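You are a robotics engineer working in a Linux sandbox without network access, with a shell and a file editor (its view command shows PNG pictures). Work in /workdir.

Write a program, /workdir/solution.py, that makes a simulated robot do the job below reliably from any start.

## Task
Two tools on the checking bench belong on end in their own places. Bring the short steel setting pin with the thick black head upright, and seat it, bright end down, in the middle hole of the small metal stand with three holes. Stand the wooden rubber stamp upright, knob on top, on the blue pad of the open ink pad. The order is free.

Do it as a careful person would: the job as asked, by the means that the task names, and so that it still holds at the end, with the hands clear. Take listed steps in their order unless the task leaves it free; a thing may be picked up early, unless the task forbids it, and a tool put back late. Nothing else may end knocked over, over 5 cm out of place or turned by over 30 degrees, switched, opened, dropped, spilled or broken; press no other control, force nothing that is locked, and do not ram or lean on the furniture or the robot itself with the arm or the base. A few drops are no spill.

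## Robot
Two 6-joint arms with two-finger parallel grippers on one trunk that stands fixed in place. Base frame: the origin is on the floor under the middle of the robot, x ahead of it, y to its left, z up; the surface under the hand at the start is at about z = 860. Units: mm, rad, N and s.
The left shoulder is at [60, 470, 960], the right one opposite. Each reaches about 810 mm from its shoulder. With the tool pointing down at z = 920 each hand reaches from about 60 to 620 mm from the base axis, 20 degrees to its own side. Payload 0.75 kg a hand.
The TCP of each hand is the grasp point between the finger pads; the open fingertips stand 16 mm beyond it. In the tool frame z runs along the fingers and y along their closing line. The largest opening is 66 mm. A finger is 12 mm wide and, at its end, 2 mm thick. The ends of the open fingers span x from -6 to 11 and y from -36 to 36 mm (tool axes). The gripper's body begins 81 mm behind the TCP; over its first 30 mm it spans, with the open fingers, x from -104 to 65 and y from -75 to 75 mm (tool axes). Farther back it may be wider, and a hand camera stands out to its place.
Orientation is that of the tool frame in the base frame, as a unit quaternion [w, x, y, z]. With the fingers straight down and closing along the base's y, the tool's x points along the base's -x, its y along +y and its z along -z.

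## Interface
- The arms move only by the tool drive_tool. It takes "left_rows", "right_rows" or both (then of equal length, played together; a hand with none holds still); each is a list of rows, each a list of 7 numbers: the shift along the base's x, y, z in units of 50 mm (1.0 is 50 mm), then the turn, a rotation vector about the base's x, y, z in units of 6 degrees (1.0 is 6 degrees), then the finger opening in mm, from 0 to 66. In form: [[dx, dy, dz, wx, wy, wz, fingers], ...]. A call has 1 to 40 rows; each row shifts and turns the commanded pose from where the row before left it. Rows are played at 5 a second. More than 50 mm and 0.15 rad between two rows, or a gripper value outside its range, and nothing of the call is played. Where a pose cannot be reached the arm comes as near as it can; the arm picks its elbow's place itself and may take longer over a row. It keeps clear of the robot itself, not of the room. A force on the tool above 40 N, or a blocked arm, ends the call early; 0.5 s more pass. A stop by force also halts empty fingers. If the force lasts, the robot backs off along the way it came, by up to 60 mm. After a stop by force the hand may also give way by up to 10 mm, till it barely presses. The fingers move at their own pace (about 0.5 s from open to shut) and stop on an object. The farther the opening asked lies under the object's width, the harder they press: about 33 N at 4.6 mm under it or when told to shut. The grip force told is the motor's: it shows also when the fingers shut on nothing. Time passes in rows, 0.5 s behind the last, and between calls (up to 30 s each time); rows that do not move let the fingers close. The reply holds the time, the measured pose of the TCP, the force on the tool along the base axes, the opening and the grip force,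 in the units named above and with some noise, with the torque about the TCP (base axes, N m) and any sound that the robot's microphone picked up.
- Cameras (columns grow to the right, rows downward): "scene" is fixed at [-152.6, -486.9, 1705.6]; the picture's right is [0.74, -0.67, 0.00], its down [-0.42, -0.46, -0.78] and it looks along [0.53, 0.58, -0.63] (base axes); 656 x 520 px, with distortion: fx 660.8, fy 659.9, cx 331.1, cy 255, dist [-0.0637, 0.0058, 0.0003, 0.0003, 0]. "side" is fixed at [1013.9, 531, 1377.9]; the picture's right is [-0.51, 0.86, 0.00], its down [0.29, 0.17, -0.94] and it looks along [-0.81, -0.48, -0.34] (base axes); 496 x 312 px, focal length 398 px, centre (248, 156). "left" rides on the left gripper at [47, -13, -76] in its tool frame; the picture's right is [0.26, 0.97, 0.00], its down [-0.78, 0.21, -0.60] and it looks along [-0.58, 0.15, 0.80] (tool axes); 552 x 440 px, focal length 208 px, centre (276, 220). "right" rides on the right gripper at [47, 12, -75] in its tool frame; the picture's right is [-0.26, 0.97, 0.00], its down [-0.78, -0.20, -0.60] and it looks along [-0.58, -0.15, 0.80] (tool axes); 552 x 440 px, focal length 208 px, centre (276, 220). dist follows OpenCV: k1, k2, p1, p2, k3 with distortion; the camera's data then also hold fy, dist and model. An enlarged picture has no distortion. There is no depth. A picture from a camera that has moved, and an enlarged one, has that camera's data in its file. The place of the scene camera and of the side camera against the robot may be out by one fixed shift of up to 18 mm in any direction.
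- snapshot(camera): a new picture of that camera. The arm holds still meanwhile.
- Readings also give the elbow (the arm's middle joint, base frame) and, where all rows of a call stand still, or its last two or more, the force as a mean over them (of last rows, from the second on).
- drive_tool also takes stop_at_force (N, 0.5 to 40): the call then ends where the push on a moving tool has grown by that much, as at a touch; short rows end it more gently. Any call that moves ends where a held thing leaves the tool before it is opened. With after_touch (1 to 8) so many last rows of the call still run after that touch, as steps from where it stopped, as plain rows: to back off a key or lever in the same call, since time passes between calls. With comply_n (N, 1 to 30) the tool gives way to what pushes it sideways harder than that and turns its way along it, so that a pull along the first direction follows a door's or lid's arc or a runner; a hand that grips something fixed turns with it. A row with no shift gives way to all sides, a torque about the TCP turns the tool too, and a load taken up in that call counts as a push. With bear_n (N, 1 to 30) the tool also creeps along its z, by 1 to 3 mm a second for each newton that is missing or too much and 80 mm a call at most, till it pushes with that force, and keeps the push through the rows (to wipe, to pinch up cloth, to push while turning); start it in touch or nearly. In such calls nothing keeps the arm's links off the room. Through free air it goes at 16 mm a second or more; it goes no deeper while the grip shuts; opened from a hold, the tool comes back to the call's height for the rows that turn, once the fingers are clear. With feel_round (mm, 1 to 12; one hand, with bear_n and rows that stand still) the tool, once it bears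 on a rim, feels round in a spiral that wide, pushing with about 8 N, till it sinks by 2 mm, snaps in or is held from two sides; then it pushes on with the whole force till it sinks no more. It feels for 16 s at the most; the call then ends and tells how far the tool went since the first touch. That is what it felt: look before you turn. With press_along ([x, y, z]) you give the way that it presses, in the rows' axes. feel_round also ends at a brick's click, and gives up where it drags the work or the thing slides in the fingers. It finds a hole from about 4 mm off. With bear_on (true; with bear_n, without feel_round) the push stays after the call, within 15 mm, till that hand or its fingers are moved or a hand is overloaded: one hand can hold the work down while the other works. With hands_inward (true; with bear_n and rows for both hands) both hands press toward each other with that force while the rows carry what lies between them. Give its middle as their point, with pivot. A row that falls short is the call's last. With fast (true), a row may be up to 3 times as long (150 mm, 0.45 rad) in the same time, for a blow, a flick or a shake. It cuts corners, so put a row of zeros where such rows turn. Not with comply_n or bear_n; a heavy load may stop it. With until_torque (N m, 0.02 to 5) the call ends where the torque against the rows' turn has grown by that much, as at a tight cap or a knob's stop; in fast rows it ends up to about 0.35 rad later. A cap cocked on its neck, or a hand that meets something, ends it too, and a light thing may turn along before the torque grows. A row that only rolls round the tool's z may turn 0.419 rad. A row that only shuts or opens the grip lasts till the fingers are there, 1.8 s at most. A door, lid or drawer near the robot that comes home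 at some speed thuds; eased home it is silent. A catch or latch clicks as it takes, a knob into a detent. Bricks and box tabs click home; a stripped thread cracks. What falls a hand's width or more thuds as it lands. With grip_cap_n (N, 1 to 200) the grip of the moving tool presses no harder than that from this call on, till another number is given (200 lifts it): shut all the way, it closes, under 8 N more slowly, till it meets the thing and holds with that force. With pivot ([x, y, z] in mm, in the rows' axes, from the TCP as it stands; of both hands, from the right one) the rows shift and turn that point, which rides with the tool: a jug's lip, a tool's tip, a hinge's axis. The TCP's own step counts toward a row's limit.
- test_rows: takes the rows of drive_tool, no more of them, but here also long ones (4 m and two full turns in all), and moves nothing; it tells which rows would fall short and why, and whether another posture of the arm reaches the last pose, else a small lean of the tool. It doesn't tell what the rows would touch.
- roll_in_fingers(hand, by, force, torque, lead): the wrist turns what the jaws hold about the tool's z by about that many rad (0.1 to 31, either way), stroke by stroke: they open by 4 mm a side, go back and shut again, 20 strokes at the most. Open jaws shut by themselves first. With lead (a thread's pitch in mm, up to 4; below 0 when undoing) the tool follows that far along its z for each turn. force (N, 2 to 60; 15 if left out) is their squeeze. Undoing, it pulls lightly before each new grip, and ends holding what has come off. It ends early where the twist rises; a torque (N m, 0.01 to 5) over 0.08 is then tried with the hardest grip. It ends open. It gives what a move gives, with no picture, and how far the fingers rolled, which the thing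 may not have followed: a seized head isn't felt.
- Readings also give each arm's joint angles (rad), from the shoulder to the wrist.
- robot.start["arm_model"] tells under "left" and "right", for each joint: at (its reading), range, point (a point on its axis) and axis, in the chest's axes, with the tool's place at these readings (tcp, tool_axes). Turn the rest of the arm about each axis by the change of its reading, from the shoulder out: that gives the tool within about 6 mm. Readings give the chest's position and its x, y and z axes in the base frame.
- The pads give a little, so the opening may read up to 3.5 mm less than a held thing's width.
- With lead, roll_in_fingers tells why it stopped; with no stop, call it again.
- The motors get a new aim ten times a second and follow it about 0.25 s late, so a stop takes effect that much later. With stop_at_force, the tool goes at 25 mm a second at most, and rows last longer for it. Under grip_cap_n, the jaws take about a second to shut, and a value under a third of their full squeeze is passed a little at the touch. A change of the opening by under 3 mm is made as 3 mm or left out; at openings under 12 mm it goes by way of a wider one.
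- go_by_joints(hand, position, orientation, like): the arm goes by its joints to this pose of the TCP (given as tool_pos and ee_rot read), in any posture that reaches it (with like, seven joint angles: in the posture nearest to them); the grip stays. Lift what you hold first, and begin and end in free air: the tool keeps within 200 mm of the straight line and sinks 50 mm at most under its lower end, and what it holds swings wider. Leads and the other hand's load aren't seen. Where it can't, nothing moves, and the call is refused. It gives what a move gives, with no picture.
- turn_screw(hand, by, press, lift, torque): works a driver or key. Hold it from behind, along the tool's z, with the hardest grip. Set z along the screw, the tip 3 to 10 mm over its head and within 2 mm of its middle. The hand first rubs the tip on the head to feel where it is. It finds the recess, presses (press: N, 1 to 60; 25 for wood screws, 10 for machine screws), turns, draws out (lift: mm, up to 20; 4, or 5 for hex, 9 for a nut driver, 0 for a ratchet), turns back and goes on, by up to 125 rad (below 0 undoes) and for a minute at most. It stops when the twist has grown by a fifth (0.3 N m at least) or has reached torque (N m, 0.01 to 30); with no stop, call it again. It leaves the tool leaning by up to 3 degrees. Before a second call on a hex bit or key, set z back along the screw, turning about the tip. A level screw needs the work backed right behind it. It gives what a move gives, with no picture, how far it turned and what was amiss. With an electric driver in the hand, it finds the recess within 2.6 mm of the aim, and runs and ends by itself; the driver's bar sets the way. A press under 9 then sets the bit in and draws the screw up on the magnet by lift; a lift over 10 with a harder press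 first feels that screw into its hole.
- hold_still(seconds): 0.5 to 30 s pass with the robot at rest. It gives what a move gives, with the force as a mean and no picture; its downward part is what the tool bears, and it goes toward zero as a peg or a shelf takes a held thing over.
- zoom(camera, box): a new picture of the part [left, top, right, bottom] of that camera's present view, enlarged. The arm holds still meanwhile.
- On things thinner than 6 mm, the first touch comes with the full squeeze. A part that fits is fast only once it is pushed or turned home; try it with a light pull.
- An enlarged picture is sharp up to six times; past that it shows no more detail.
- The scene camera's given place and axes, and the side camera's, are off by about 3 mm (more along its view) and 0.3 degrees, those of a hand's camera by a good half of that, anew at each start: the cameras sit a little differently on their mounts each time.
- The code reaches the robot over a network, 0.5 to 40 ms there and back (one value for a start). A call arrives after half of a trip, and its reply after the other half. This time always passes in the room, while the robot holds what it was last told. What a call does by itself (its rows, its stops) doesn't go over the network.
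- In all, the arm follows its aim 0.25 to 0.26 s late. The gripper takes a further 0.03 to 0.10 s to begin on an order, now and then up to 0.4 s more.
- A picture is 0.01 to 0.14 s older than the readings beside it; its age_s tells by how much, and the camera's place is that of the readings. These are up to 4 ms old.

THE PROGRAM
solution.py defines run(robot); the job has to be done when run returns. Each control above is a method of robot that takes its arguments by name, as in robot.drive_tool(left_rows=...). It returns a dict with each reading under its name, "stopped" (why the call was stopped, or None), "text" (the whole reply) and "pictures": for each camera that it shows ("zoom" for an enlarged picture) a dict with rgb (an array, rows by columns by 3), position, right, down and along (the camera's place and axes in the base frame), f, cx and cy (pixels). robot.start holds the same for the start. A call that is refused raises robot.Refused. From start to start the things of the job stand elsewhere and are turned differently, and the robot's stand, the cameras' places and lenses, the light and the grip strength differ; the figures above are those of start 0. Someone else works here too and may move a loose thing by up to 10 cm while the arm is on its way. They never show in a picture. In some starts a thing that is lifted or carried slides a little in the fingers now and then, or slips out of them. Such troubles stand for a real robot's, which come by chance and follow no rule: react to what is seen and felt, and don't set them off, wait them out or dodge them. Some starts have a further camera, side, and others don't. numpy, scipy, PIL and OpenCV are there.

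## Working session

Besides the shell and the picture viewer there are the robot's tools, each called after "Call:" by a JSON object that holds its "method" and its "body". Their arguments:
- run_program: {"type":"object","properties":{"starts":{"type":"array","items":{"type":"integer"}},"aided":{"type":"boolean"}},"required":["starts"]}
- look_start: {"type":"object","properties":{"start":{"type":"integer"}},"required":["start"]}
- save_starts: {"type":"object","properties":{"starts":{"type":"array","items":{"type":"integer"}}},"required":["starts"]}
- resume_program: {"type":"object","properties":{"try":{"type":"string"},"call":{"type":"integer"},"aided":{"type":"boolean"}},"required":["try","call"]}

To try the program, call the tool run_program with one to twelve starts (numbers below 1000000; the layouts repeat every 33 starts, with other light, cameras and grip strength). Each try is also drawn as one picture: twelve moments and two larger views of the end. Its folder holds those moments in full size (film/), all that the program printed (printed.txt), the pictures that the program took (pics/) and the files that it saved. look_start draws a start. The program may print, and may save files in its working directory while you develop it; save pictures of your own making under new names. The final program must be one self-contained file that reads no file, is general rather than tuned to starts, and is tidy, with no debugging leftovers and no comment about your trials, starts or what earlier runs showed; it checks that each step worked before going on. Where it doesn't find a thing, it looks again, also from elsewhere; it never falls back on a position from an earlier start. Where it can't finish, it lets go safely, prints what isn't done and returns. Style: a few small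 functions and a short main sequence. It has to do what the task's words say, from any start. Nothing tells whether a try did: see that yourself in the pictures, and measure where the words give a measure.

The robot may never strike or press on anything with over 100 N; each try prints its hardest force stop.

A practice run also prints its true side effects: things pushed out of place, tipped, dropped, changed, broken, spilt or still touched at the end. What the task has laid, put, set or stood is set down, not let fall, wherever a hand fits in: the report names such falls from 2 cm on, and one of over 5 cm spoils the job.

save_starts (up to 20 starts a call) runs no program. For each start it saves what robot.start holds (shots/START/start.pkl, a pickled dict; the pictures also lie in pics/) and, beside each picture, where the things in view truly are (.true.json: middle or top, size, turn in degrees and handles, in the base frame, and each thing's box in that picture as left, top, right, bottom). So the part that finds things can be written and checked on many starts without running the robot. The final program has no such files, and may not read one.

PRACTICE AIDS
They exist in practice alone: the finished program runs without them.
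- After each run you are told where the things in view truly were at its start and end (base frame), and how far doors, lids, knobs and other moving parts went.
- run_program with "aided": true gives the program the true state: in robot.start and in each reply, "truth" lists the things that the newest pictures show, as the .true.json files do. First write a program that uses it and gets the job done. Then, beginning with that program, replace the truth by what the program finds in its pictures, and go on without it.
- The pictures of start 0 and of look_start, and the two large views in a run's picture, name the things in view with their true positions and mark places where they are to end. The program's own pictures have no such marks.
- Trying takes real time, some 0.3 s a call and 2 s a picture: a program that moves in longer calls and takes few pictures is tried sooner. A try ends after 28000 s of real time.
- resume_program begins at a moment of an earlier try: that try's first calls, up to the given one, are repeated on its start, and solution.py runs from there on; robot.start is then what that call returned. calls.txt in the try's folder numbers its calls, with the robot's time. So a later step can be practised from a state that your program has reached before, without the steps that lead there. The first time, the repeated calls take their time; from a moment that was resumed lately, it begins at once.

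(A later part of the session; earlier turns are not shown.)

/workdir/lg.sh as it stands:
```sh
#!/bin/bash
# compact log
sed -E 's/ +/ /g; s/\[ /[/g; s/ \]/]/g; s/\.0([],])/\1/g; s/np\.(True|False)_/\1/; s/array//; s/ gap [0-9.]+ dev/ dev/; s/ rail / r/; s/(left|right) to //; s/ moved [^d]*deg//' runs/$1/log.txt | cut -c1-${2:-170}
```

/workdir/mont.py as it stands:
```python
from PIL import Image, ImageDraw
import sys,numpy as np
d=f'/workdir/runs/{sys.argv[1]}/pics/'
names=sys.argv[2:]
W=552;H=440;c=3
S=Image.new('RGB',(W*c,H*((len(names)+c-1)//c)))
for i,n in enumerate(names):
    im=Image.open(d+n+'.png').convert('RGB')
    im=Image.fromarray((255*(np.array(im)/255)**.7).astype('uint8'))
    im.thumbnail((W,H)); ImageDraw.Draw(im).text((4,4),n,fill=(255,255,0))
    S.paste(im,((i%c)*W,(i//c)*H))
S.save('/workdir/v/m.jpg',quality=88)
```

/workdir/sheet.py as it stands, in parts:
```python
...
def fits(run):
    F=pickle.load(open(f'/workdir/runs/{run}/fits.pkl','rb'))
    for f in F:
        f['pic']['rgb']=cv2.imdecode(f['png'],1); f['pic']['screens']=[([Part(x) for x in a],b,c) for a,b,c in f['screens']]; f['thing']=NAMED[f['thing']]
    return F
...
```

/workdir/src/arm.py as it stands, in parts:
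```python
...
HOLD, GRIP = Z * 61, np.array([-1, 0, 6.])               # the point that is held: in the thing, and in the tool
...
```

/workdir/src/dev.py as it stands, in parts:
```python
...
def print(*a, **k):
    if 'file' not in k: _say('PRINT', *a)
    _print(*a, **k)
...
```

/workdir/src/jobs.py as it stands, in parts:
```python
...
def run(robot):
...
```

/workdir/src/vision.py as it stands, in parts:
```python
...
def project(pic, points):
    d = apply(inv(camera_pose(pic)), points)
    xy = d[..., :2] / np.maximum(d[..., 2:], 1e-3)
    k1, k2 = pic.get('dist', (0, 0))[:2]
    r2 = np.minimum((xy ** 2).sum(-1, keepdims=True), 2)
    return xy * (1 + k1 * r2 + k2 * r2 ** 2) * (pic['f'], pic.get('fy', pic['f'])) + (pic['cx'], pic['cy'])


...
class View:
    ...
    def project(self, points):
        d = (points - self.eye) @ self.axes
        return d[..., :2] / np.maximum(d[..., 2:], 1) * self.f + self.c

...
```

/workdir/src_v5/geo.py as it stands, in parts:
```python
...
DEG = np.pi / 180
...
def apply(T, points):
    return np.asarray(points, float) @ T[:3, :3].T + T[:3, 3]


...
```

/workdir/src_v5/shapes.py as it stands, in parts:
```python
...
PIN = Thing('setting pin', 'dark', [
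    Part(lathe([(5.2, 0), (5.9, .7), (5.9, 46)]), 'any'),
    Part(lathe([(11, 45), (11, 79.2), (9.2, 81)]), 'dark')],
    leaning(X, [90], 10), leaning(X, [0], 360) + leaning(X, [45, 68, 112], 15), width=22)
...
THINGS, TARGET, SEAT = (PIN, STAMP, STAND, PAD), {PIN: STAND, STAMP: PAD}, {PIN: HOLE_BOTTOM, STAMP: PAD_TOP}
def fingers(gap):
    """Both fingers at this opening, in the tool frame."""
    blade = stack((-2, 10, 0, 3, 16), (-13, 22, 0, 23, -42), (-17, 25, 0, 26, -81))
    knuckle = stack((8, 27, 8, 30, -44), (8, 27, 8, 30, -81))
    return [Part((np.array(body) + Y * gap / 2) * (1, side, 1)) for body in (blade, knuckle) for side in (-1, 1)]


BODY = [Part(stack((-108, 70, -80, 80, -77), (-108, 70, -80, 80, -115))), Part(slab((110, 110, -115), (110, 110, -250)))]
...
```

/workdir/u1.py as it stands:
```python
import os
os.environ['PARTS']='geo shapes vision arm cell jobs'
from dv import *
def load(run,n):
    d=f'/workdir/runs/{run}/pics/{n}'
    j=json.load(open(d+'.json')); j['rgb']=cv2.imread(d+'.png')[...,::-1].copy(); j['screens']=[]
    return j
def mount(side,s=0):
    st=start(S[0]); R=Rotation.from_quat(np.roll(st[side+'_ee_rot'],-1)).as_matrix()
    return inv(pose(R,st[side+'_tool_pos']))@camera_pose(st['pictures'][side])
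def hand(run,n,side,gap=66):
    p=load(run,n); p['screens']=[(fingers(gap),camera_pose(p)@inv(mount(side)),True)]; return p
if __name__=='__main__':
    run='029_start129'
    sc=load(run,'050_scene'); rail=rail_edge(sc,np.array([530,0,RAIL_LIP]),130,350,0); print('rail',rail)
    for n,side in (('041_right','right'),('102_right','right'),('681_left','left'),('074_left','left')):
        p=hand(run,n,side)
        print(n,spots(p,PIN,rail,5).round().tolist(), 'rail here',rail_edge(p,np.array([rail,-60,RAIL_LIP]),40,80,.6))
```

```bash
cd /workdir; ./lg.sh 038_start117 190 | awk '/DROP/{f=1} f' | grep -v -E "^left_|^chest|^right_|^t:" | head -75
```

```text
[38 61.9] PRINT DROP f=0.54 from [381. -71. 935.] tilt 51 slope -2 r513.0 -> [7. -29.] -173.0
[38 61.9] PRINT dropped
[39 67.5] swing [365.7 -70.9 1010.6] z [17. 0. -98.] q [1. 0.4 1.1 -0.1 1.5 1.] err [-0.6 -1.2 -11.2] r513.0 dev [-2. -3. 17. -4. -2. -0.]
[41 67.5] fit#16 examine g pin q=0.68 c=[392.6 -98.6 868.8] tilt 92 true [388, -100, 871] tilt 90 yaw -173.0
[42 67.5] fit#17 examine g pin q=0.70 c=[392.8 -98.6 869.] tilt 92 true [388, -100, 871] tilt 90 yaw -173.0
[42 67.5] CONFIRMED right setting pin False
[42 67.5] COST 1.5
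[42 67.5] PLAN left 55 direct True
[43 75] swing [300. -470. 1150.] z [0. 0. -100.] q [0. -0.3 1.6 0. 1.9 0.] err [-2.5 2. 7.1] r513.0 dev [9. 19. -11. -6. -5. 4.]
[44 82.6] swing [375.9 -110.6 992.7] z [45. -45. -77.] q [-1.1 0.7 0.9 0.3 0.9 -0.5] err [0.2 1. -18.] r513.0 dev [3. 2. 19. 1. -0. -1.]
[46 82.6] fit#18 examine stand q=0.67 c=[425.9 -168.6 885.2] tilt 5 true [430, -170, 879] tilt 0 yaw -90.0
[47 86.1] grip left 52 -> 52.0
[48 91.9] swing [386.7 -42.9 918.] z [6. -59. -80.] q [-0.9 0.6 1.3 -0.5 0.8 -2.3] err [-2.1 0.5 0.4] r513.0 dev [-7. 46. -16. 34. 24. -20.]
[49 91.9] fit#19 track g pin q=0.12 c=[415.7 -107. 887.3] tilt 91 true [356, -14, 871] tilt 90 yaw 8.0
[49 91.9] PRINT the setting pin is no longer where it was
[50 93.6] grip left 66 -> 66.0
[51 96.5] move [382.3 -9.5 973.5] err [0.9 -3.1 1.4] 0.5deg F [13.1 -17.7 -0.1] dev [-7. 51. -28. 25. 22. -25.]
[52 102.2] swing [300. 470. 1150.] z [0. 0. -100.] q [0. -0.3 1.6 0. 1.9 0.] err [-3.6 -4.7 2.4] r513.0 dev [-2. 16. -6. -5. -6. -5.]
[53 107.2] swing [378.4 -98.6 1008.6] z [17. -0. -98.] q [0.9 0.4 1.2 -0.1 1.4 0.9] err [1. -3.3 -11.] r513.0 dev [-0. -3. 16. -6. 3. 1.]
[55 107.2] fit#20 examine g pin q=0.24 c=[402.7 -116.7 902.4] tilt 49 true [356, -14, 871] tilt 90 yaw 8.0
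[56 107.2] fit#21 examine g pin q=0.74 c=[359.2 -10.8 868.4] tilt 94 true [356, -14, 871] tilt 90 yaw 8.0
[57 107.2] fit#22 examine g pin q=0.75 c=[359. -12.2 869.3] tilt 91 true [356, -14, 871] tilt 90 yaw 8.0
[58 111.4] swing [320.6 -12.2 1004.3] z [34. -0. -94.] q [1.2 0.5 1.1 -0.3 1.4 1.2] err [-0.3 0.5 0.1] r513.0 dev [1. -6. 21. -7. -4. -0.]
[60 111.4] fit#23 examine g pin q=0.61 c=[360. -10.5 868.8] tilt 91 true [356, -14, 871] tilt 90 yaw 8.0
[60 111.4] CONFIRMED right setting pin False
[60 111.4] COST 1.4
[60 111.4] PLAN left 55 direct True
[61 119.2] swing [300. -470. 1150.] z [0. 0. -100.] q [0. -0.3 1.6 0. 1.9 0.] err [-1.3 1.2 7.6] r513.0 dev [7. 23. -14. -7. -2. 10.]
[62 126.8] swing [367.6 -110.4 998.9] z [45. -45. -77.] q [-1.2 0.7 0.9 0.3 0.9 -0.5] err [-2.1 2.1 -20.8] r513.0 dev [0. -9. 43. 7. -14. -9.]
[64 126.8] fit#24 examine stand q=0.38 c=[432.8 -175.3 879.1] tilt 4 true [430, -170, 879] tilt 0 yaw -90.0
[65 126.8] fit#25 examine stand q=0.28 c=[466.6 -214.5 887.5] tilt 3 true [430, -170, 879] tilt 0 yaw -90.0
[66 132.4] grip left 52 -> 52.0
[67 138.4] swing [353.8 45.1 917.9] z [7. -59. -80.] q [-0.8 0.3 1.7 -0.6 0.6 -2.1] err [0.1 -2.9 7.3] r513.0 dev [-9. 34. -12. 44. 20. -35.]
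[68 138.4] fit#26 track g pin q=0.59 c=[360.1 -17.9 878.7] tilt 90 true [356, -14, 871] tilt 90 yaw 8.0
[69 141] move [353.1 18.7 904.9] err [-0.9 1.1 -2.9] 0.7deg F [-9.4 13.7 1.3] dev [-0. 1. 5. 28. 27. -26.]
[70 141] fit#27 track g pin q=0.66 c=[359.9 -14.3 883.1] tilt 93 true [356, -14, 871] tilt 90 yaw 8.0
[71 143] move [354.1 13.4 893.5] err [0.7 -0.8 0.2] 0.3deg F [2.4 -3.5 6.3] dev [-2. 3. -16. 49. 25. -49.]
[72 143] fit#28 track g pin q=0.65 c=[361.1 -12.6 883.3] tilt 93 true [356, -14, 871] tilt 90 yaw 8.0
[73 144.4] move [356. 10.2 887.5] err [0. 0.2 -0.4] 0.1deg F [-10.4 12.9 2.9] dev [-2. 3. 1. 45. 24. -44.]
[74 144.4] fit#29 track g pin q=0.62 c=[361.2 -13.5 882.2] tilt 94 true [356, -14, 871] tilt 90 yaw 8.0
[75 146] grip left 0 -> 21.2
[76 147.9] move [357.5 9.7 922.5] err [-1.7 0.5 -3.4] 0.6deg F [-2.4 1.6 -11.3] dev [-3. 47. -1. 44. 19. -46.]
[77 147.9] fit#30 track_load g pin q=0.58 c=[359.9 -11.9 912.2] tilt 83 true [356, -14, 902] tilt 90 yaw 7.0
[77 147.9] fit#31 track_load g pin q=0.31 c=[361. -14.2 914.4] tilt 94 true [356, -14, 902] tilt 90 yaw 7.0
[77 147.9] HELD True [-1.8 -0.2 4.7] axis [-71. -6. -70.] gap 21.2
[77 147.9] PRINT the left arm has no way to get there
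[78 150.4] grip left 0 -> 21.2
[79 151.8] move [356.4 9.1 937.6] err [-2. 0.2 -2.3] 0.7deg F [-2.9 0. -10.3] dev [-2. 48. -1. 26. 23. -25.]
[79 151.8] LEVEL 3
[80 154.7] swing [383. 49.3 933.3] z [-0. 0. -100.] q [-0.9 0.7 1. 0. 1.5 -2.7] err [-1.6 -3. -1.7] r513.0 dev [2. 14. -1. 0. 16. 1.]
[81 160.3] swing [383. 49.3 933.3] z [-0. 0. -100.] q [-0.9 0.7 1. -0. 1.5 -0.1] err [0.7 -2.4 0.9] r513.0 dev [-1. 46. 2. 1. -3. -4.]
[82 162.8] swing [383. 49.3 992.8] z [45. -45. -77.] q [-1. 0.2 1.7 0.2 0.6 -0.3] err [-1. 1.9 0.4] r513.0 dev [-1. 40. -4. 5. 7. -8.]
[83 165.2] swing [374.5 -117.1 992.8] z [45. -45. -77.] q [-1.1 0.7 0.8 0.3 0.9 -0.5] err [0.1 -0.2 -5.2] r513.0 dev [-1. 6. 21. 5. -8. -1.]
[85 165.2] fit#32 examine stand q=0.29 c=[431.3 -175.2 878.9] tilt 1 true [430, -170, 879] tilt 0 yaw -90.0
[86 165.2] fit#33 examine stand q=0.41 c=[466.7 -217.8 885.1] tilt 4 true [430, -170, 879] tilt 0 yaw -90.0
[86 165.2] RAIL 506.0
[86 165.2] PRINT the left arm has no way to get there
[87 170.2] grip left 0 -> 21.2
[88 171.2] move [374.8 -118.2 988.] err [0. -0.1 0.] 0.0deg F [-7.5 18.6 -5.] dev [-2. 10. 12. 7. -5. -1.]
[88 171.2] PRINT the left arm has no way to get there
[89 172.5] grip left 0 -> 21.2
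[90 173.5] move [374.8 -118.4 988.] err [0. -0.1 0.] 0.0deg F [-6.8 17.2 -3.5] dev [-2. 11. 10. 7. -5. -1.]
[90 173.5] PRINT the left arm has no way to get there
[91 174.8] grip left 0 -> 21.2
[92 175.7] move! [374.8 -118.6 988.] err [0. 0. 0.] 0.0deg F [-5.8 15.2 -2.7] dev [-2. 11. 10. 7. -4. -1.]
[92 175.7] PRINT the left arm has no way to get there
[93 177] grip left 0 -> 21.2
[94 177.9] move [374.8 -118.7 987.9] err [-0.2 -0.3 0.1] 0.0deg F [-5. 12.7 -3.8] dev [-2. 13. 7. 7. -3. -1.]
[94 177.9] PRINT the left arm has no way to get there
[95 179.2] grip left 0 -> 21.2
[96 180.2] move [374.6 -119. 987.9] err [0. 0. -0.1] 0.2deg F [-4.7 11.4 -2.3] dev [-1. 12. 8. 2. -5. 4.]
[96 180.2] PRINT the left arm has no way to get there
[97 181.5] grip left 0 -> 21.2
[98 182.4] move [374.6 -119.1 987.7] err [-0.1 0. -0.1] 0.0deg F [-3.3 9.6 -0.4] dev [-1. 12. 9. 2. -5. 3.]
[98 182.4] PRINT the left arm has no way to get there
```

```bash
cd /workdir; ./lg.sh 038_start119 190 | grep -v -E "^left_|^chest|^right_|^t:" | awk '/^\[(1[4-9]|2[0-5]|3[6-9]|4[0-5]|8[5-9]|9[0-6]|17[6-9]|18[0-9]) /' | cut -c1-150
```

```text
[14 22.4] swing [437.2 -76.7 921.1] z [60. 5. -79.] q [1. 0.5 1.5 -0.7 0.8 -1.8] err [0.4 -0.9 -2.3] r525.0 dev [-4. -3. 4. 24. 18. -16.]
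[15 22.4] fit#7 track g pin q=0.67 c=[488.7 -57.6 872.6] tilt 93 true [484, -69, 871] tilt 90 yaw -89.0
[16 24.5] move [450.3 -61.6 896.8] err [-1.9 -0. -2.1] 0.5deg F [-10.4 -13.5 3.1] dev [2. -1. 4. 34. 22. -26.]
[17 24.5] fit#8 track g pin q=0.67 c=[486.1 -56.9 874.4] tilt 90 true [484, -69, 871] tilt 90 yaw -89.0
[18 26.4] move [458.6 -60.1 886.4] err [0.4 0.9 -0.8] 0.5deg F [-11.3 -15.1 1.4] dev [6. 3. 5. 13. 15. -7.]
[19 26.4] fit#9 track g pin q=0.62 c=[484.3 -57.4 871.6] tilt 91 true [484, -69, 871] tilt 90 yaw -89.0
[20 27.8] move [461.2 -59.9 876.6] err [0.2 -0.5 4.3] 0.4deg F [-3.2 2.7 11.1] dev [3. -4. -17. 37. 28. -33.]
[21 27.8] fit#10 track g pin q=0.60 c=[484.4 -57.8 874.8] tilt 91 true [484, -69, 871] tilt 90 yaw -89.0
[22 29.4] grip right 0 -> 21.2
[23 31.1] move [439. -61.4 886.] err [-2.4 0.2 -6.] 0.6deg F [12.5 16. -6.4] dev [-4. 44. -10. 26. 8. -21.]
[24 33.2] STOPPED stopped in row 6 (right hand): the held thing left the tool; the commanded pose is now the measured one | t: 33.2
[24 33.2] PRINT the right arm stopped short: stopped in row 6 (right hand): the held thing left the tool; the commanded pose is now the measured one
[25 34.3] grip right 0 -> 0.0
[36 59.5] swing [412.3 -98.6 922.5] z [63. 5. -78.] q [1. 0.4 1.7 -0.8 0.8 -1.7] err [-9.4 -0.7 -2.3] r530.0 dev [-2. -13. -13. 2. 9. 7.]
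[37 59.5] fit#14 track g pin q=0.62 c=[461.7 -75.6 874.3] tilt 96 true [458, -89, 871] tilt 90 yaw 91.0
[38 61.8] move [421.9 -79.4 896.3] err [0.4 -1.7 0.3] 0.5deg F [-6.6 -14.5 1.5] dev [-4. -19. 14. -10. -6. 5.]
[39 61.8] fit#15 track g pin q=0.66 c=[459.9 -75.4 877.2] tilt 95 true [458, -89, 871] tilt 90 yaw 91.0
[40 63.4] move [431.4 -78.5 886.9] err [-0.5 0.4 -1.1] 0.4deg F [-9. -12.7 2.4] dev [3. -17. 15. -15. -2. 18.]
[41 63.4] fit#16 track g pin q=0.64 c=[458.9 -75.7 877.1] tilt 95 true [458, -89, 871] tilt 90 yaw 91.0
[42 64.7] move [435.5 -78.4 880.6] err [-0.8 0.5 0.2] 0.3deg F [-10. -12.7 4.8] dev [6. -17. 14. -12. 2. 19.]
[43 64.7] fit#17 track g pin q=0.66 c=[458.4 -75.7 877.2] tilt 95 true [458, -89, 871] tilt 90 yaw 91.0
[44 66.3] grip right 0 -> 21.2
[45 68.8] STOPPED stopped in row 7 (right hand): the held thing left the tool; the commanded pose is now the measured one | t: 68.8
[45 68.8] PRINT the right arm stopped short: stopped in row 7 (right hand): the held thing left the tool; the commanded pose is now the measured one
[85 139.1] swing [424.6 -128.1 923.4] z [62. 8. -78.] q [0.9 0.3 1.8 -0.8 0.7 -1.8] err [-8.5 2.9 -1.] r531.0 dev [4. -14. -6. -7. 3. 8.]
[86 139.1] fit#35 track g pin q=0.60 c=[473.1 -103.6 872.7] tilt 95 true [469, -117, 871] tilt 90 yaw -87.0
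[87 141.4] move [433.7 -108.5 895.] err [-0.4 -2.4 0.1] 0.3deg F [-7.6 -11.7 1.8] dev [1. -20. 17. -2. -6. -2.]
[88 141.4] fit#36 track g pin q=0.60 c=[471. -103.1 876.] tilt 94 true [469, -117, 871] tilt 90 yaw -87.0
[89 143] move [442.7 -107.1 885.8] err [-1.7 -0.6 -1.1] 0.3deg F [-10.1 -11.4 3.] dev [11. -21. 27. -25. -1. 28.]
[90 143] fit#37 track g pin q=0.63 c=[470. -102.9 875.7] tilt 95 true [469, -117, 871] tilt 90 yaw -87.0
[91 144.3] move [446.8 -106.3 879.3] err [1. 0.3 1.4] 0.4deg F [-10. -11.1 2.2] dev [9. -20. 17. -8. 7. 13.]
[92 144.3] fit#38 track g pin q=0.63 c=[469.6 -103.5 875.9] tilt 94 true [469, -117, 871] tilt 90 yaw -87.0
[93 145.9] grip right 0 -> 21.2
[94 147.8] move [444.6 -104.9 915.6] err [-0.9 -0.7 -5.4] 0.5deg F [0.6 0.4 -9.9] dev [1. 27. 22. -15. -12. 13.]
[95 147.8] fit#39 track_load g pin q=0.53 c=[461.3 -103.3 904.5] tilt 90 true [463, -113, 881] tilt 93 yaw -87.0
[95 147.8] fit#40 track_load g pin q=0.15 c=[466.5 -101.4 906.1] tilt 94 true [463, -113, 881] tilt 93 yaw -87.0
[95 147.8] HELD True [-7.2 1.6 2.5] axis [-77. 3. -63.] gap 22.0
[95 147.8] LEVEL 3
[96 150] STOPPED stopped in row 1 (right hand): the held thing left the tool; the commanded pose is now the measured one | t: 150.0
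[96 150] PRINT the right arm stopped short: stopped in row 1 (right hand): the held thing left the tool; the commanded pose is now the measured one
[176 282.4] swing [401.9 -239.2 955.7] z [-38. 67. -64.] q [0.2 0.4 1.7 0.8 1.5 -2.1] err [-3.7 -1.9 -2.3] r525.0 dev [12. -23. -10. -17. -12. 40.]
[177 282.4] fit#70 track g pin q=0.78 c=[354.8 -193.1 884.] tilt 5 true [367, -189, 900] tilt 0 yaw 109.0
[178 285.2] move [366.3 -212.5 923.6] err [0.8 -0.5 0.3] 0.4deg F [2.5 0. 5.7] dev [4. -22. -13. -19. -4. 48.]
[179 285.2] fit#71 track g pin q=0.78 c=[356.2 -191. 888.2] tilt 5 true [367, -189, 900] tilt 0 yaw 109.0
[180 286.8] move [361. -199.5 916.8] err [0.3 -0.4 0.3] 0.1deg F [2.7 -0.4 6.1] dev [4. -23. -15. -21. -2. 49.]
[181 286.8] fit#72 track g pin q=0.78 c=[355.7 -187.4 887.8] tilt 6 true [367, -189, 900] tilt 0 yaw 109.0
[182 288.1] move [357.3 -190. 911.4] err [-1.3 -1. 0.2] 0.3deg F [3. -0.7 5.8] dev [1. -25. -9. -12. 1. 37.]
[183 288.1] fit#73 track g pin q=0.80 c=[357.1 -187.4 889.] tilt 6 true [367, -189, 900] tilt 0 yaw 109.0
[184 289.2] move [358.7 -190.1 912.6] err [0.4 0.6 -0.3] 0.3deg F [-12. -6. 1.6] dev [3. -24. 4. -16. -7. 38.]
[185 289.2] fit#74 track g pin q=0.79 c=[357.3 -187.6 888.7] tilt 6 true [367, -189, 900] tilt 0 yaw 109.0
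[186 290.7] grip right 0 -> 21.2
[187 292.6] move [359.8 -189.2 947.5] err [0.1 0.6 -2.9] 0.3deg F [-0.7 0.7 -9.8] dev [5. 22. 2. -14. -11. 33.]
[188 292.6] fit#75 track_load g pin q=0.82 c=[361.5 -187.9 912.1] tilt 5 true [369, -187, 914] tilt 0 yaw 106.0
[188 292.6] fit#76 track_load g pin q=0.08 c=[358.7 -185.7 920.9] tilt 6 true [369, -187, 914] tilt 0 yaw 106.0
[188 292.6] HELD True [8.4 -0.8 8.6] axis [-81. 3. -59.] gap 22.3
[189 294.1] STOPPED stopped in row 1 (right hand): the held thing left the tool; the commanded pose is now the measured one | t: 294.1
[189 294.1] PRINT the right arm stopped short: stopped in row 1 (right hand): the held thing left the tool; the commanded pose is now the measured one
```

```bash
cd /workdir; ./lg.sh 038_start129 170 | grep -E "LEVEL|STOPPED|DROP|HELD|PLAN|grip .* 0 ->|right_tool_pos|TOUCH|PRINT the (f|s)" | cut -c1-120 | head -90
```

```text
[9 8.4] PLAN right 55 direct True
[27 31.1] grip right 0 -> 21.0
[29 35.5] STOPPED stopped in row 7 (right hand): the held thing left the tool; the commanded pose is now the measured on
right_tool_pos: [435, -57.2, 916.1]
[30 36.6] grip right 0 -> 0.0
[35 48.3] PLAN right 55 direct True
[53 71.2] grip right 0 -> 20.9
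[55 73.1] HELD True [-4. -1.6 6.6] axis [-81. 1. -59.] gap 20.9
[55 73.1] LEVEL 3
[60 86.3] grip right 0 -> 0.0
[65 96.4] PRINT DROP f=0.54 from [382. -66. 907.] tilt 57 slope -1 r522.0 -> [-8. -44.] 163.0
[69 102] PLAN right 62 direct True
[84 121.6] PRINT the fingers do not get round the setting pin
[89 130.1] PLAN right 105 direct False
[104 151.3] grip right 0 -> 21.0
[106 153.2] HELD True [-3.8 -1.7 10.7] axis [94. -2. 34.] gap 21.0
[107 157.8] STOPPED stopped in row 12 (right hand): the held thing left the tool; the commanded pose is now the measured
right_tool_pos: [351, -70, 927.3]
[108 159] grip right 0 -> 0.0
[113 166.4] PLAN right 62 direct True
[131 192.7] grip right 0 -> 20.9
[133 194.6] HELD True [-2.5 -1.6 8.4] axis [-88. -0. -47.] gap 20.9
[133 194.6] LEVEL 3
[139 211.7] grip right 0 -> 0.0
[142 218.1] PRINT DROP f=0.75 from [359. -65. 1000.] tilt 6 slope 6 r522.0 -> [121. -33.] 133.0
[156 240.1] PLAN right 62 direct True
[172 262.5] grip right 0 -> 18.1
[174 264.6] HELD True [0.3 -1.7 0.9] axis [-98. -1. -17.] gap 18.1
[174 264.6] LEVEL 3
[178 274.8] grip right 0 -> 0.0
[183 284.7] PRINT DROP f=0.34 from [413. -101. 897.] tilt 81 slope 1 r526.0 -> [30. -16.] 60.0
[187 289.9] PLAN right 55 direct True
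[207 314.2] grip right 0 -> 21.1
[209 316.1] HELD True [-4.2 -1.4 7.1] axis [-81. 3. -58.] gap 21.1
[209 316.1] LEVEL 3
[211 324.1] STOPPED stopped in row 14 (right hand): the held thing left the tool; the commanded pose is now the measured
right_tool_pos: [395.6, -93.7, 929.8]
[212 325.3] grip right 0 -> 0.0
[222 333.4] PLAN right 62 direct True
[238 356.6] grip right 0 -> 20.9
[239 359.2] STOPPED stopped in row 7 (right hand): the held thing left the tool; the commanded pose is now the measured 
right_tool_pos: [380.1, -128.1, 909.6]
[240 360.3] grip right 0 -> 0.0
[245 369.8] PLAN right 62 direct True
[261 388.4] grip right 0 -> 21.0
[263 390.4] HELD True [-2.2 -1.5 9.5] axis [-87. -0. -48.] gap 21.0
[263 390.4] LEVEL 3
[264 393.5] STOPPED stopped in row 6 (right hand): the held thing left the tool; the commanded pose is now the measured 
right_tool_pos: [391.8, -138.8, 931]
[265 394.6] grip right 0 -> 0.0
[281 416.3] PLAN right 55 direct True
[287 425.6] PRINT the setting pin is no longer where it was
[299 440.4] PLAN right 105 direct False
[302 447.8] PRINT the setting pin is no longer where it was
[307 456.6] PLAN right 105 direct False
[310 464.3] PRINT the setting pin is no longer where it was
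[315 473.2] PLAN right 105 direct False
[318 480.5] PRINT the setting pin is no longer where it was
[323 489.3] PLAN right 55 direct True
[339 508.4] grip right 0 -> 21.0
[340 511.1] STOPPED stopped in row 7 (right hand): the held thing left the tool; the commanded pose is now the measured 
right_tool_pos: [358.6, -102.1, 911.1]
[341 512.2] grip right 0 -> 0.0
[346 522.2] PLAN right 62 direct True
[362 539.8] grip right 0 -> 21.0
[364 541.7] HELD True [-1.5 -1.5 9.7] axis [-87. -1. -48.] gap 21.0
[364 541.7] LEVEL 3
[369 554.6] HELD True [0.4 -1.6 10.8] axis [-88. 0. -47.] gap 21.0
[371 558.7] HELD True [0.4 -1.7 10.8] axis [-88. 0. -47.] gap 21.0
[373 561.1] HELD True [0.3 -1.7 10.8] axis [-88. 0. -47.] gap 21.0
[375 563.9] HELD True [0.3 -1.6 10.8] axis [-88. 0. -47.] gap 21.0
[377 566.5] HELD True [0.3 -1.7 10.8] axis [-88. 0. -47.] gap 21.0
[379 569.1] HELD True [0.3 -1.7 10.8] axis [-88. 0. -47.] gap 21.0
[381 571.6] HELD True [0.3 -1.7 10.8] axis [-88. 0. -47.] gap 21.0
[383 574.1] HELD True [0.3 -1.7 10.8] axis [-88. 0. -47.] gap 21.0
[389 581.7] TOUCH True
[390 581.7] HELD True [0.3 -1.7 10.8] axis [-88. 0. -47.] gap 21.0
```

```bash
cd /workdir; ./lg.sh 038_start129 190 | grep -v -E "^left_|^chest|^right_|^t:" | awk '/^\[(6[6-9]|7[0-9]|8[0-9]|26[6-9]|2[789][0-9]|30[0-3]) /' | cut -c1-140
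```

```text
[66 102] swing [367.8 -65.9 1010.6] z [17. 0. -98.] q [1. 0.5 1.1 -0.1 1.5 1.] err [6.6 -4.5 -2.8] r522.0 dev [-0. 41. -90. 7. 103. 2.]
[68 102] fit#23 examine g pin q=0.62 c=[378.2 -101.7 872.8] tilt 111 true [374, -110, 871] tilt 90 yaw 163.0
[69 102] fit#24 examine g pin q=0.75 c=[381.5 -104.9 859.4] tilt 80 true [374, -110, 871] tilt 90 yaw 163.0
[69 102] CONFIRMED right setting pin False
[69 102] COST 2.6
[69 102] PLAN right 62 direct True
[70 106.5] swing [422.9 -217.9 1017.9] z [17. -0. -98.] q [0.7 0.2 1.5 -0.1 1.3 0.7] err [-5.2 -1.6 -3.1] r522.0 dev [12. 56. -63. -4. 74. 1
[72 106.5] fit#25 examine stand q=0.58 c=[437.3 -218. 878.5] tilt 3 true [430, -220, 879] tilt 0 yaw -90.0
[73 109] grip right 52 -> 51.7
[74 112.4] swing [379.3 -64.6 919.7] z [12. -36. -92.] q [1. 0.8 0.8 -0.3 1.8 -0.2] err [4.3 2.9 -2.1] r522.0 dev [6. 30. -63. -14. 60. 3.]
[75 112.4] fit#26 track g pin q=0.59 c=[379. -102.7 860.2] tilt 76 true [374, -110, 871] tilt 90 yaw 163.0
[76 115.7] move [379.2 -75.1 894.5] err [-3.4 -3.4 -3.] 0.7deg F [15.5 24.3 -0.9] dev [13. 60. -53. -18. 60. 7.]
[77 115.7] fit#27 track g pin q=0.58 c=[378.8 -103. 862.1] tilt 78 true [374, -110, 871] tilt 90 yaw 163.0
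[78 117.5] move [381.2 -79.8 879.7] err [0.4 0.4 3.3] 0.7deg F [-15.4 -20.1 0.9] dev [14. 11. -30. -14. 52. 16.]
[79 117.5] fit#28 track g pin q=0.65 c=[377.2 -102.9 864.6] tilt 81 true [374, -110, 871] tilt 90 yaw 163.0
[80 119.1] move! [381.6 -82. 874.1] err [1.1 2.7 8.3] 0.9deg F [-15.2 -19.4 6.4] dev [14. 1. -42. -13. 51. 3.]
[81 119.1] fit#29 track g pin q=0.67 c=[376.5 -103.7 864.7] tilt 83 true [374, -110, 871] tilt 90 yaw 163.0
[82 120.7] move! [381.3 -82.6 875.4] err [1.4 3.5 6.7] 1.1deg F [-10.6 -13.1 10.] dev [15. -7. -54. -12. 51. -2.]
[83 120.7] fit#30 track g pin q=0.66 c=[376.4 -103.7 864.1] tilt 83 true [374, -110, 871] tilt 90 yaw 163.0
[84 121.6] EASE
[84 121.6] PRINT the fingers do not get round the setting pin
[85 123] grip right 66 -> 65.7
[86 126.5] move [377.2 -56.5 944.] err [4.2 1.6 -2.3] 0.4deg F [-16.9 -29.3 -4.8] dev [3. 56. -114. -22. 83. -13.]
[87 130.1] swing [361.9 -103.7 1003.7] z [17. -0. -98.] q [0.9 0.3 1.3 -0.1 1.4 1.] err [-10.8 -7.6 -5.3] r522.0 dev [4. 65. -73. 5. 81. -2.
[89 130.1] fit#31 examine g pin q=0.66 c=[379.4 -103.9 873.9] tilt 102 true [374, -110, 871] tilt 90 yaw 163.0
[89 130.1] CONFIRMED right setting pin False
[89 130.1] COST inf
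[89 130.1] COST 3.1
[89 130.1] PLAN right 105 direct False
[266 396.1] grip right 66 -> 65.9
[267 399.1] move [391.9 -138.9 996.1] err [1.8 1.5 -5.] 0.3deg F [-0.9 0.7 -9.8] dev [-0. 32. 3. 0. -8. 2.]
[268 403] swing [378.9 -154.5 1010.6] z [17. -0. -98.] q [0.8 0.2 1.4 -0.1 1.4 0.9] err [-0.2 -0.4 2.4] r523.0 dev [7. 48. -43. -21. 41. 1.]
[270 403] fit#99 examine g pin q=0.36 c=[408.7 -164.5 882.2] tilt 96 true [376, -200, 871] tilt 90 yaw -170.0
[271 403] fit#100 examine g pin q=0.32 c=[478.2 36.1 892.8] tilt 114 true [376, -200, 871] tilt 90 yaw -170.0
[272 403] fit#101 examine g pin q=0.28 c=[443.8 -265.3 885.1] tilt 69 true [376, -200, 871] tilt 90 yaw -170.0
[273 403] fit#102 examine g pin q=0.37 c=[456.6 -95.1 898.] tilt 45 true [376, -200, 871] tilt 90 yaw -170.0
[274 403] fit#103 examine g pin q=0.36 c=[438.3 -175.5 889.6] tilt 46 true [376, -200, 871] tilt 90 yaw -170.0
[275 403] fit#104 examine g pin q=0.36 c=[436.5 -217.6 888.] tilt 47 true [376, -200, 871] tilt 90 yaw -170.0
[276 411.6] swing [300. -470. 1150.] z [0. 0. -100.] q [0. -0.3 1.6 0. 1.9 0.] err [2. 4.3 4.6] r523.0 dev [26. 35. -47. -21. 15. 22.]
[277 411.6] RAIL 510.0
[278 411.6] fit#105 examine g pin q=0.63 c=[369.7 -209.4 864.5] tilt 89 true [376, -200, 871] tilt 90 yaw -170.0
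[279 416.3] swing [359.4 -207.1 1010.5] z [17. 0. -98.] q [0.8 0.1 1.7 -0.1 1.3 0.8] err [-0.7 -10.2 -5.1] r510.0 dev [6. 1. -38. -20. 46. 4
[281 416.3] fit#106 examine g pin q=0.66 c=[385.9 -196.9 868.] tilt 88 true [376, -200, 871] tilt 90 yaw -170.0
[281 416.3] CONFIRMED right setting pin False
[281 416.3] COST 1.0
[281 416.3] PLAN right 55 direct True
[282 419] swing [422.8 -218. 1017.3] z [17. -0. -98.] q [0.7 0.2 1.5 -0.1 1.3 0.7] err [0.6 1.6 -0.6] r510.0 dev [17. 1. -18. -32. 29. 23.]
[284 419] fit#107 examine stand q=0.56 c=[437.5 -217.9 877.4] tilt 2 true [430, -220, 879] tilt 0 yaw -90.0
[285 421.4] grip right 52 -> 51.9
[286 425.6] swing [381.1 -144.2 920.3] z [5. -54. -84.] q [0.9 0.7 1.1 -0.4 1.8 -0.7] err [0.5 -1. -3.1] r510.0 dev [-1. -15. 9. 1. -7. 2.]
[287 425.6] fit#108 track g pin q=0.18 c=[397.6 -196.4 876.6] tilt 88 true [359, -136, 871] tilt 90 yaw 4.0
[287 425.6] PRINT the setting pin is no longer where it was
[288 427.4] grip right 66 -> 65.9
[289 430.8] move [379.7 -116.4 974.5] err [0.6 -0.3 -0.8] 0.0deg F [-16.9 -27.2 -6.8] dev [-3. -11. 4. -1. -6. -8.]
[290 435.3] swing [371.4 -196.9 1007.6] z [17. 0. -98.] q [0.8 0.1 1.6 -0.1 1.3 0.8] err [-1.1 1.4 2.9] r510.0 dev [17. 41. -41. -25. 41. 10
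[292 435.3] fit#109 examine g pin q=0.29 c=[399.2 -200.5 874.7] tilt 92 true [359, -136, 871] tilt 90 yaw 4.0
[293 435.3] fit#110 examine g pin q=0.27 c=[476. 21.4 877.2] tilt 110 true [359, -136, 871] tilt 90 yaw 4.0
[294 435.3] fit#111 examine g pin q=0.38 c=[445. -137.2 899.4] tilt 47 true [359, -136, 871] tilt 90 yaw 4.0
[295 435.3] fit#112 examine g pin q=0.77 c=[368.2 -130.7 869.] tilt 93 true [359, -136, 871] tilt 90 yaw 4.0
[296 435.3] fit#113 examine g pin q=0.78 c=[368.3 -130.7 868.9] tilt 93 true [359, -136, 871] tilt 90 yaw 4.0
[297 440.4] swing [353.9 -130.7 1008.5] z [17. 0. -98.] q [0.9 0.2 1.4 -0.1 1.4 0.9] err [1. -0.2 -0.8] r510.0 dev [9. 10. -33. -25. 43. 11.
[299 440.4] fit#114 examine g pin q=0.69 c=[364.7 -129.5 871.7] tilt 108 true [359, -136, 871] tilt 90 yaw 4.0
[299 440.4] CONFIRMED right setting pin False
[299 440.4] COST inf
[299 440.4] COST 5.6
[299 440.4] PLAN right 105 direct False
[300 444.1] grip right 52 -> 51.9
[301 447.8] swing [364.8 -106.2 926.4] z [1. -5. -100.] q [0.9 0.5 1.3 -0. 1.3 2.5] err [0.7 -3.9 -0.3] r510.0 dev [-1. 17. -44. 2. 71. -13.
[302 447.8] fit#115 track g pin q=0.43 c=[357.2 -134.5 868.2] tilt 106 true [359, -136, 871] tilt 90 yaw 4.0
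[302 447.8] PRINT the setting pin is no longer where it was
[303 449.8] grip right 66 -> 65.9
```

```bash
cd /workdir; ./lg.sh 038_start108 190 | grep -v -E "^left_|^chest|^right_|^t:" | grep -B12 -E "STOPPED|do not get" | cut -c1-150; ./lg.sh 038_start108 190 | grep -E "PLAN|COST"
```

```text
[46 67.3] grip right 52 -> 52.1
[47 71.4] swing [426.1 -100.9 919.9] z [21. -48. -85.] q [1. 0.9 0.8 -0.5 1.8 -0.5] err [-3.4 1.3 -2.6] r566.0 dev [-8. -17. 29. 25. -0. 2.]
[48 71.4] fit#18 track g pin q=0.64 c=[437.6 -151.6 866.6] tilt 90 true [436, -153, 871] tilt 90 yaw 179.0
[49 73.7] move [431.8 -117.2 893.6] err [0.1 -0.4 -2.] 0.4deg F [18. 26.7 -0.7] dev [-3. 27. 9. 25. 9. -9.]
[50 73.7] fit#19 track g pin q=0.62 c=[436.5 -150.7 868.5] tilt 90 true [436, -153, 871] tilt 90 yaw 179.0
[51 75.3] move [433.8 -124.5 880.9] err [0.6 -0.1 1.2] 0.2deg F [17.4 24.6 -1.4] dev [-5. 27. 5. 26. 12. -10.]
[52 75.3] fit#20 track g pin q=0.60 c=[437.2 -151.1 865.9] tilt 89 true [436, -153, 871] tilt 90 yaw 179.0
[53 76.6] move! [436.5 -128.7 876.1] err [-1.9 3.7 6.1] 0.9deg F [13.4 22.7 3.6] dev [3. 15. 4. 20. 13. -18.]
[54 76.6] fit#21 track g pin q=0.59 c=[437.9 -151. 863.9] tilt 88 true [436, -153, 871] tilt 90 yaw 179.0
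[55 78] move! [437. -128.7 874.4] err [-2.4 3.2 7.8] 0.5deg F [9.7 19.8 9.2] dev [10. 3. -2. 22. 23. -18.]
[56 78] fit#22 track g pin q=0.62 c=[438. -150.7 864.5] tilt 87 true [436, -153, 871] tilt 90 yaw 179.0
[57 79] EASE
[57 79] PRINT the fingers do not get round the setting pin
--
[154 220.6] PLAN right 62 direct True
[155 225.7] swing [471.9 -217.8 1016.2] z [17. 0. -98.] q [0.6 0.3 1.3 -0.1 1.4 0.6] err [-0. 0.8 -5.1] r566.0 dev [-6. -23. 38. 11. -16. -4.]
[157 225.7] fit#52 examine stand q=0.57 c=[486.3 -217.9 876.1] tilt 1 true [483, -220, 879] tilt 0 yaw -86.0
[158 228.2] grip right 52 -> 51.8
[159 230.5] swing [452.2 -335.5 917.3] z [-49. 29. -82.] q [0.2 0.6 1.3 0.4 1.7 0.2] err [0.4 -2.3 0.8] r566.0 dev [-4. -19. 12. 2. -7. 1.]
[160 230.5] fit#53 track g pin q=0.74 c=[395.5 -315. 862.1] tilt 94 true [399, -317, 871] tilt 90 yaw 86.0
[161 232.9] move [430.4 -325.9 886.7] err [-0.2 -0.2 0.6] 0.4deg F [21.2 3.2 -2.9] dev [-13. 18. 15. 7. 0. -2.]
[162 232.9] fit#54 track g pin q=0.68 c=[397. -314.8 863.7] tilt 93 true [399, -317, 871] tilt 90 yaw 86.0
[163 234.5] move [423.4 -320.8 874.5] err [2.6 -2.4 6.] 1.0deg F [20.7 0.6 3.] dev [-20. 3. 14. 10. -0. -1.]
[164 234.5] fit#55 track g pin q=0.63 c=[397.7 -315.3 864.4] tilt 94 true [399, -317, 871] tilt 90 yaw 86.0
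[165 235.9] move! [420.1 -319.1 871.6] err [5.9 -4.1 8.5] 1.3deg F [22.5 -4.8 26.2] dev [-31. -50. 0. 1. 6. -0.]
[166 235.9] fit#56 track g pin q=0.64 c=[398. -315.2 864.3] tilt 94 true [399, -317, 871] tilt 90 yaw 86.0
[167 237.2] STOPPED stopped in row 3 (right hand): the force on the tool passed its limit at 40 N (the readings are from after the stop); the commande
[8 7.4] COST 1.0
[8 7.4] PLAN right 55 direct True
[42 59] COST 4.5
[42 59] COST 3.1
[42 59] PLAN right 62 direct True
[62 87.2] COST 4.7
[62 87.2] COST 3.0
[62 87.2] PLAN right 105 direct False
[97 133.5] COST 2.0
[97 133.5] PLAN right 62 direct True
[125 181.9] COST 3.2
[125 181.9] PLAN right 62 direct True
[154 220.6] COST 3.7
[154 220.6] COST 2.9
[154 220.6] PLAN right 62 direct True
[172 244.6] COST 2.8
[172 244.6] PLAN right 62 direct True
```

```bash
cd /workdir; export OMP_NUM_THREADS=1; cat > u8.py <<'E'
from u1 import *
import sys
M={s:mount(s) for s in ('left','right')}
def show(run,ids,side):
    F=pickle.load(open(f'runs/{run}/fits.pkl','rb'))
    for i in ids:
        f=F[i]; tool=f['screens'][0][1]; T=f['T']; bottom=apply(T,PIN.points)[:,2].min()
        tips=min(apply(tool,p.points)[:,2].min() for p in fingers(52)); body=apply(tool,BODY[0].points)[:,2].min()
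        print(run,i,'slope %.2f'%tool[2,1],'lean %.0f'%(np.arccos(-tool[2,2])/DEG),'tips %.1f body %.1f'%(tips-bottom,body-bottom),'HOLD in tool',apply(inv(tool)@T,HOLD).round(1),'axis',(inv(tool)@T)[:3,2].round(2),'q %.2f'%f['q'],'call',f['call'])
show('038_start108',[19,20,21,22,53,54,55,56],'right')
show('038_start129',[27,28,29,30],'right')
show('037_start119',[32,33,34,40,41,70,71,72],'right')
E
python3 u8.py; grep -l "no longer where" runs/*/printed.txt | tr '\n' ' '; python3 mont.py 038_start108 166_zoom 164_zoom 056_zoom; ls runs/038_start108/pics | grep -E "^(16[0-9]|05[0-9])_.*png" | tr '\n' ' '
```

```text
038_start108 19 slope -0.26 lean 32 tips 12.2 body 30.2 HOLD in tool [-0.5  1.2 26.5] axis [-0.88  0.01 -0.47] q 0.62 call 50
038_start108 20 slope -0.26 lean 31 tips 5.0 body 23.3 HOLD in tool [-2.8  1.  16.8] axis [-0.88 -0.01 -0.47] q 0.60 call 52
038_start108 21 slope -0.26 lean 30 tips 6.5 body 27.3 HOLD in tool [-3.4  1.1 17.9] axis [-0.88 -0.01 -0.48] q 0.59 call 54
038_start108 22 slope -0.26 lean 29 tips 6.2 body 29.9 HOLD in tool [-3.5  1.2 17.3] axis [-0.88 -0.   -0.47] q 0.62 call 56
038_start108 53 slope 0.26 lean 35 tips 47.8 body 57.8 HOLD in tool [ 1.9  0.2 70.8] axis [-0.89  0.02 -0.46] q 0.74 call 160
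038_start108 54 slope 0.27 lean 35 tips 15.2 body 23.4 HOLD in tool [-2.5  0.5 29.1] axis [-0.88  0.   -0.48] q 0.68 call 162
038_start108 55 slope 0.26 lean 34 tips 7.9 body 19.5 HOLD in tool [-2.5  0.  19.8] axis [-0.89 -0.   -0.45] q 0.63 call 164
038_start108 56 slope 0.26 lean 34 tips 7.7 body 19.7 HOLD in tool [-2.3  0.1 19.5] axis [-0.9  -0.   -0.45] q 0.64 call 166
038_start129 27 slope -0.24 lean 20 tips 20.7 body 70.2 HOLD in tool [-5.  -2.2 25.9] axis [-0.89  0.03 -0.46] q 0.58 call 77
038_start129 28 slope -0.26 lean 21 tips 7.7 body 54.8 HOLD in tool [-1.1  2.6 15.5] axis [-0.91 -0.01 -0.41] q 0.65 call 79
038_start129 29 slope -0.25 lean 23 tips 5.8 body 47.2 HOLD in tool [-0.7  3.2 15.5] axis [-0.91 -0.01 -0.42] q 0.67 call 81
038_start129 30 slope -0.25 lean 24 tips 5.9 body 43.0 HOLD in tool [-0.8  3.  16. ] axis [-0.89  0.   -0.45] q 0.66 call 83
037_start119 32 slope -0.26 lean 32 tips 10.3 body 26.4 HOLD in tool [ 4.3 -7.2 29.3] axis [-0.88  0.01 -0.47] q 0.70 call 90
037_start119 33 slope -0.26 lean 33 tips 3.2 body 18.6 HOLD in tool [-2.6  0.6 14.8] axis [-0.88  0.02 -0.47] q 0.66 call 92
037_start119 34 slope -0.26 lean 33 tips 2.6 body 15.7 HOLD in tool [-7.3  2.  11. ] axis [-0.87 -0.01 -0.49] q 0.66 call 94
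037_start119 40 slope -0.26 lean 33 tips 5.7 body 20.7 HOLD in tool [-3.2 -0.5 16.9] axis [-0.9  -0.   -0.43] q 0.67 call 111
037_start119 41 slope -0.27 lean 35 tips 5.9 body 14.2 HOLD in tool [-7.3  0.1 14.5] axis [-0.88  0.   -0.47] q 0.67 call 113
037_start119 70 slope 0.26 lean 33 tips -0.3 body 13.2 HOLD in tool [-4.8 -1.6  8.8] axis [-0.88  0.   -0.48] q 0.82 call 197
037_start119 71 slope 0.26 lean 33 tips -0.4 body 13.5 HOLD in tool [-5.1 -1.5  8.6] axis [-0.88 -0.01 -0.48] q 0.82 call 199
037_start119 72 slope 0.25 lean 33 tips -0.6 body 13.2 HOLD in tool [-4.8 -1.1  8.5] axis [-0.88  0.   -0.48] q 0.82 call 201
runs/018_start30/printed.txt runs/020_start12/printed.txt runs/020_start30/printed.txt runs/020_start4/printed.txt runs/021_start45/printed.txt runs/023_start84/printed.txt runs/023_start92/printed.txt runs/024_start81/printed.txt runs/024_start83/printed.txt runs/024_start84/printed.txt runs/024_start91/printed.txt runs/024_start92/printed.txt runs/024_start94/printed.txt runs/025_start101/printed.txt runs/025_start83/printed.txt runs/025_start91/printed.txt runs/025_start96/printed.txt runs/025_start98/printed.txt runs/025_start99/printed.txt runs/027_start96/printed.txt runs/028_start108/printed.txt runs/028_start111/printed.txt runs/029_start127/printed.txt runs/029_start129/printed.txt runs/031_start129/printed.txt runs/035_start121/printed.txt runs/036_start121/printed.txt runs/036_start126/printed.txt runs/037_start119/printed.txt runs/038_start117/printed.txt runs/038_start129/printed.txt 050_zoom.png 051_zoom.png 053_right.png 054_zoom.png 058_zoom.png 160_zoom.png 162_zoom.png 165_zoom.png Traceback (most recent call last):
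  File "/workdir/mont.py", line 8, in <module>
    im=Image.open(d+n+'.png').convert('RGB')
       ~~~~~~~~~~^^^^^^^^^^^^
    fp = builtins.open(filename, "rb")
FileNotFoundError: [Errno 2] No such file or directory: '/workdir/runs/038_start108/pics/166_zoom.png'
```

```bash
cd /workdir; export OMP_NUM_THREADS=1; cat > u9.py <<'E'
from u1 import *
import sys
def overlay(run,ids):
    F=pickle.load(open(f'runs/{run}/fits.pkl','rb')); ims=[]
    for i in ids:
        f=F[i]; rgb=cv2.imdecode(f['png'],1); im=(255*(rgb[...,::-1]/255)**.6).astype('uint8').copy(); pic={**f['pic'],'rgb':rgb}
        th={t.name:t for t in THINGS}[f['thing']]
        for part in th.parts:
            uv=project(pic,apply(f['T'],part.points)); h=cv2.convexHull(uv.astype('float32')).reshape(-1,2)
            cv2.polylines(im,[h.round().astype('int32')],True,(0,255,0),1)
        im=cv2.resize(im,(552,440)); cv2.putText(im,f'{run[-3:]} #{i} q{f["q"]:.2f}',(5,15),0,.5,(0,255,255),1); ims.append(im)
    return ims
ims=[]
for a in sys.argv[1:]:
    r,i=a.split(':'); ims+=overlay(r,[int(x) for x in i.split(',')])
while len(ims)%3: ims.append(ims[0]*0)
cv2.imwrite('v/m.jpg',np.vstack([np.hstack(ims[i:i+3]) for i in range(0,len(ims),3)]))
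E
python3 u9.py 038_start108:22,53,56 038_start129:30 037_start119:41,72
```

```text
(no output)
```

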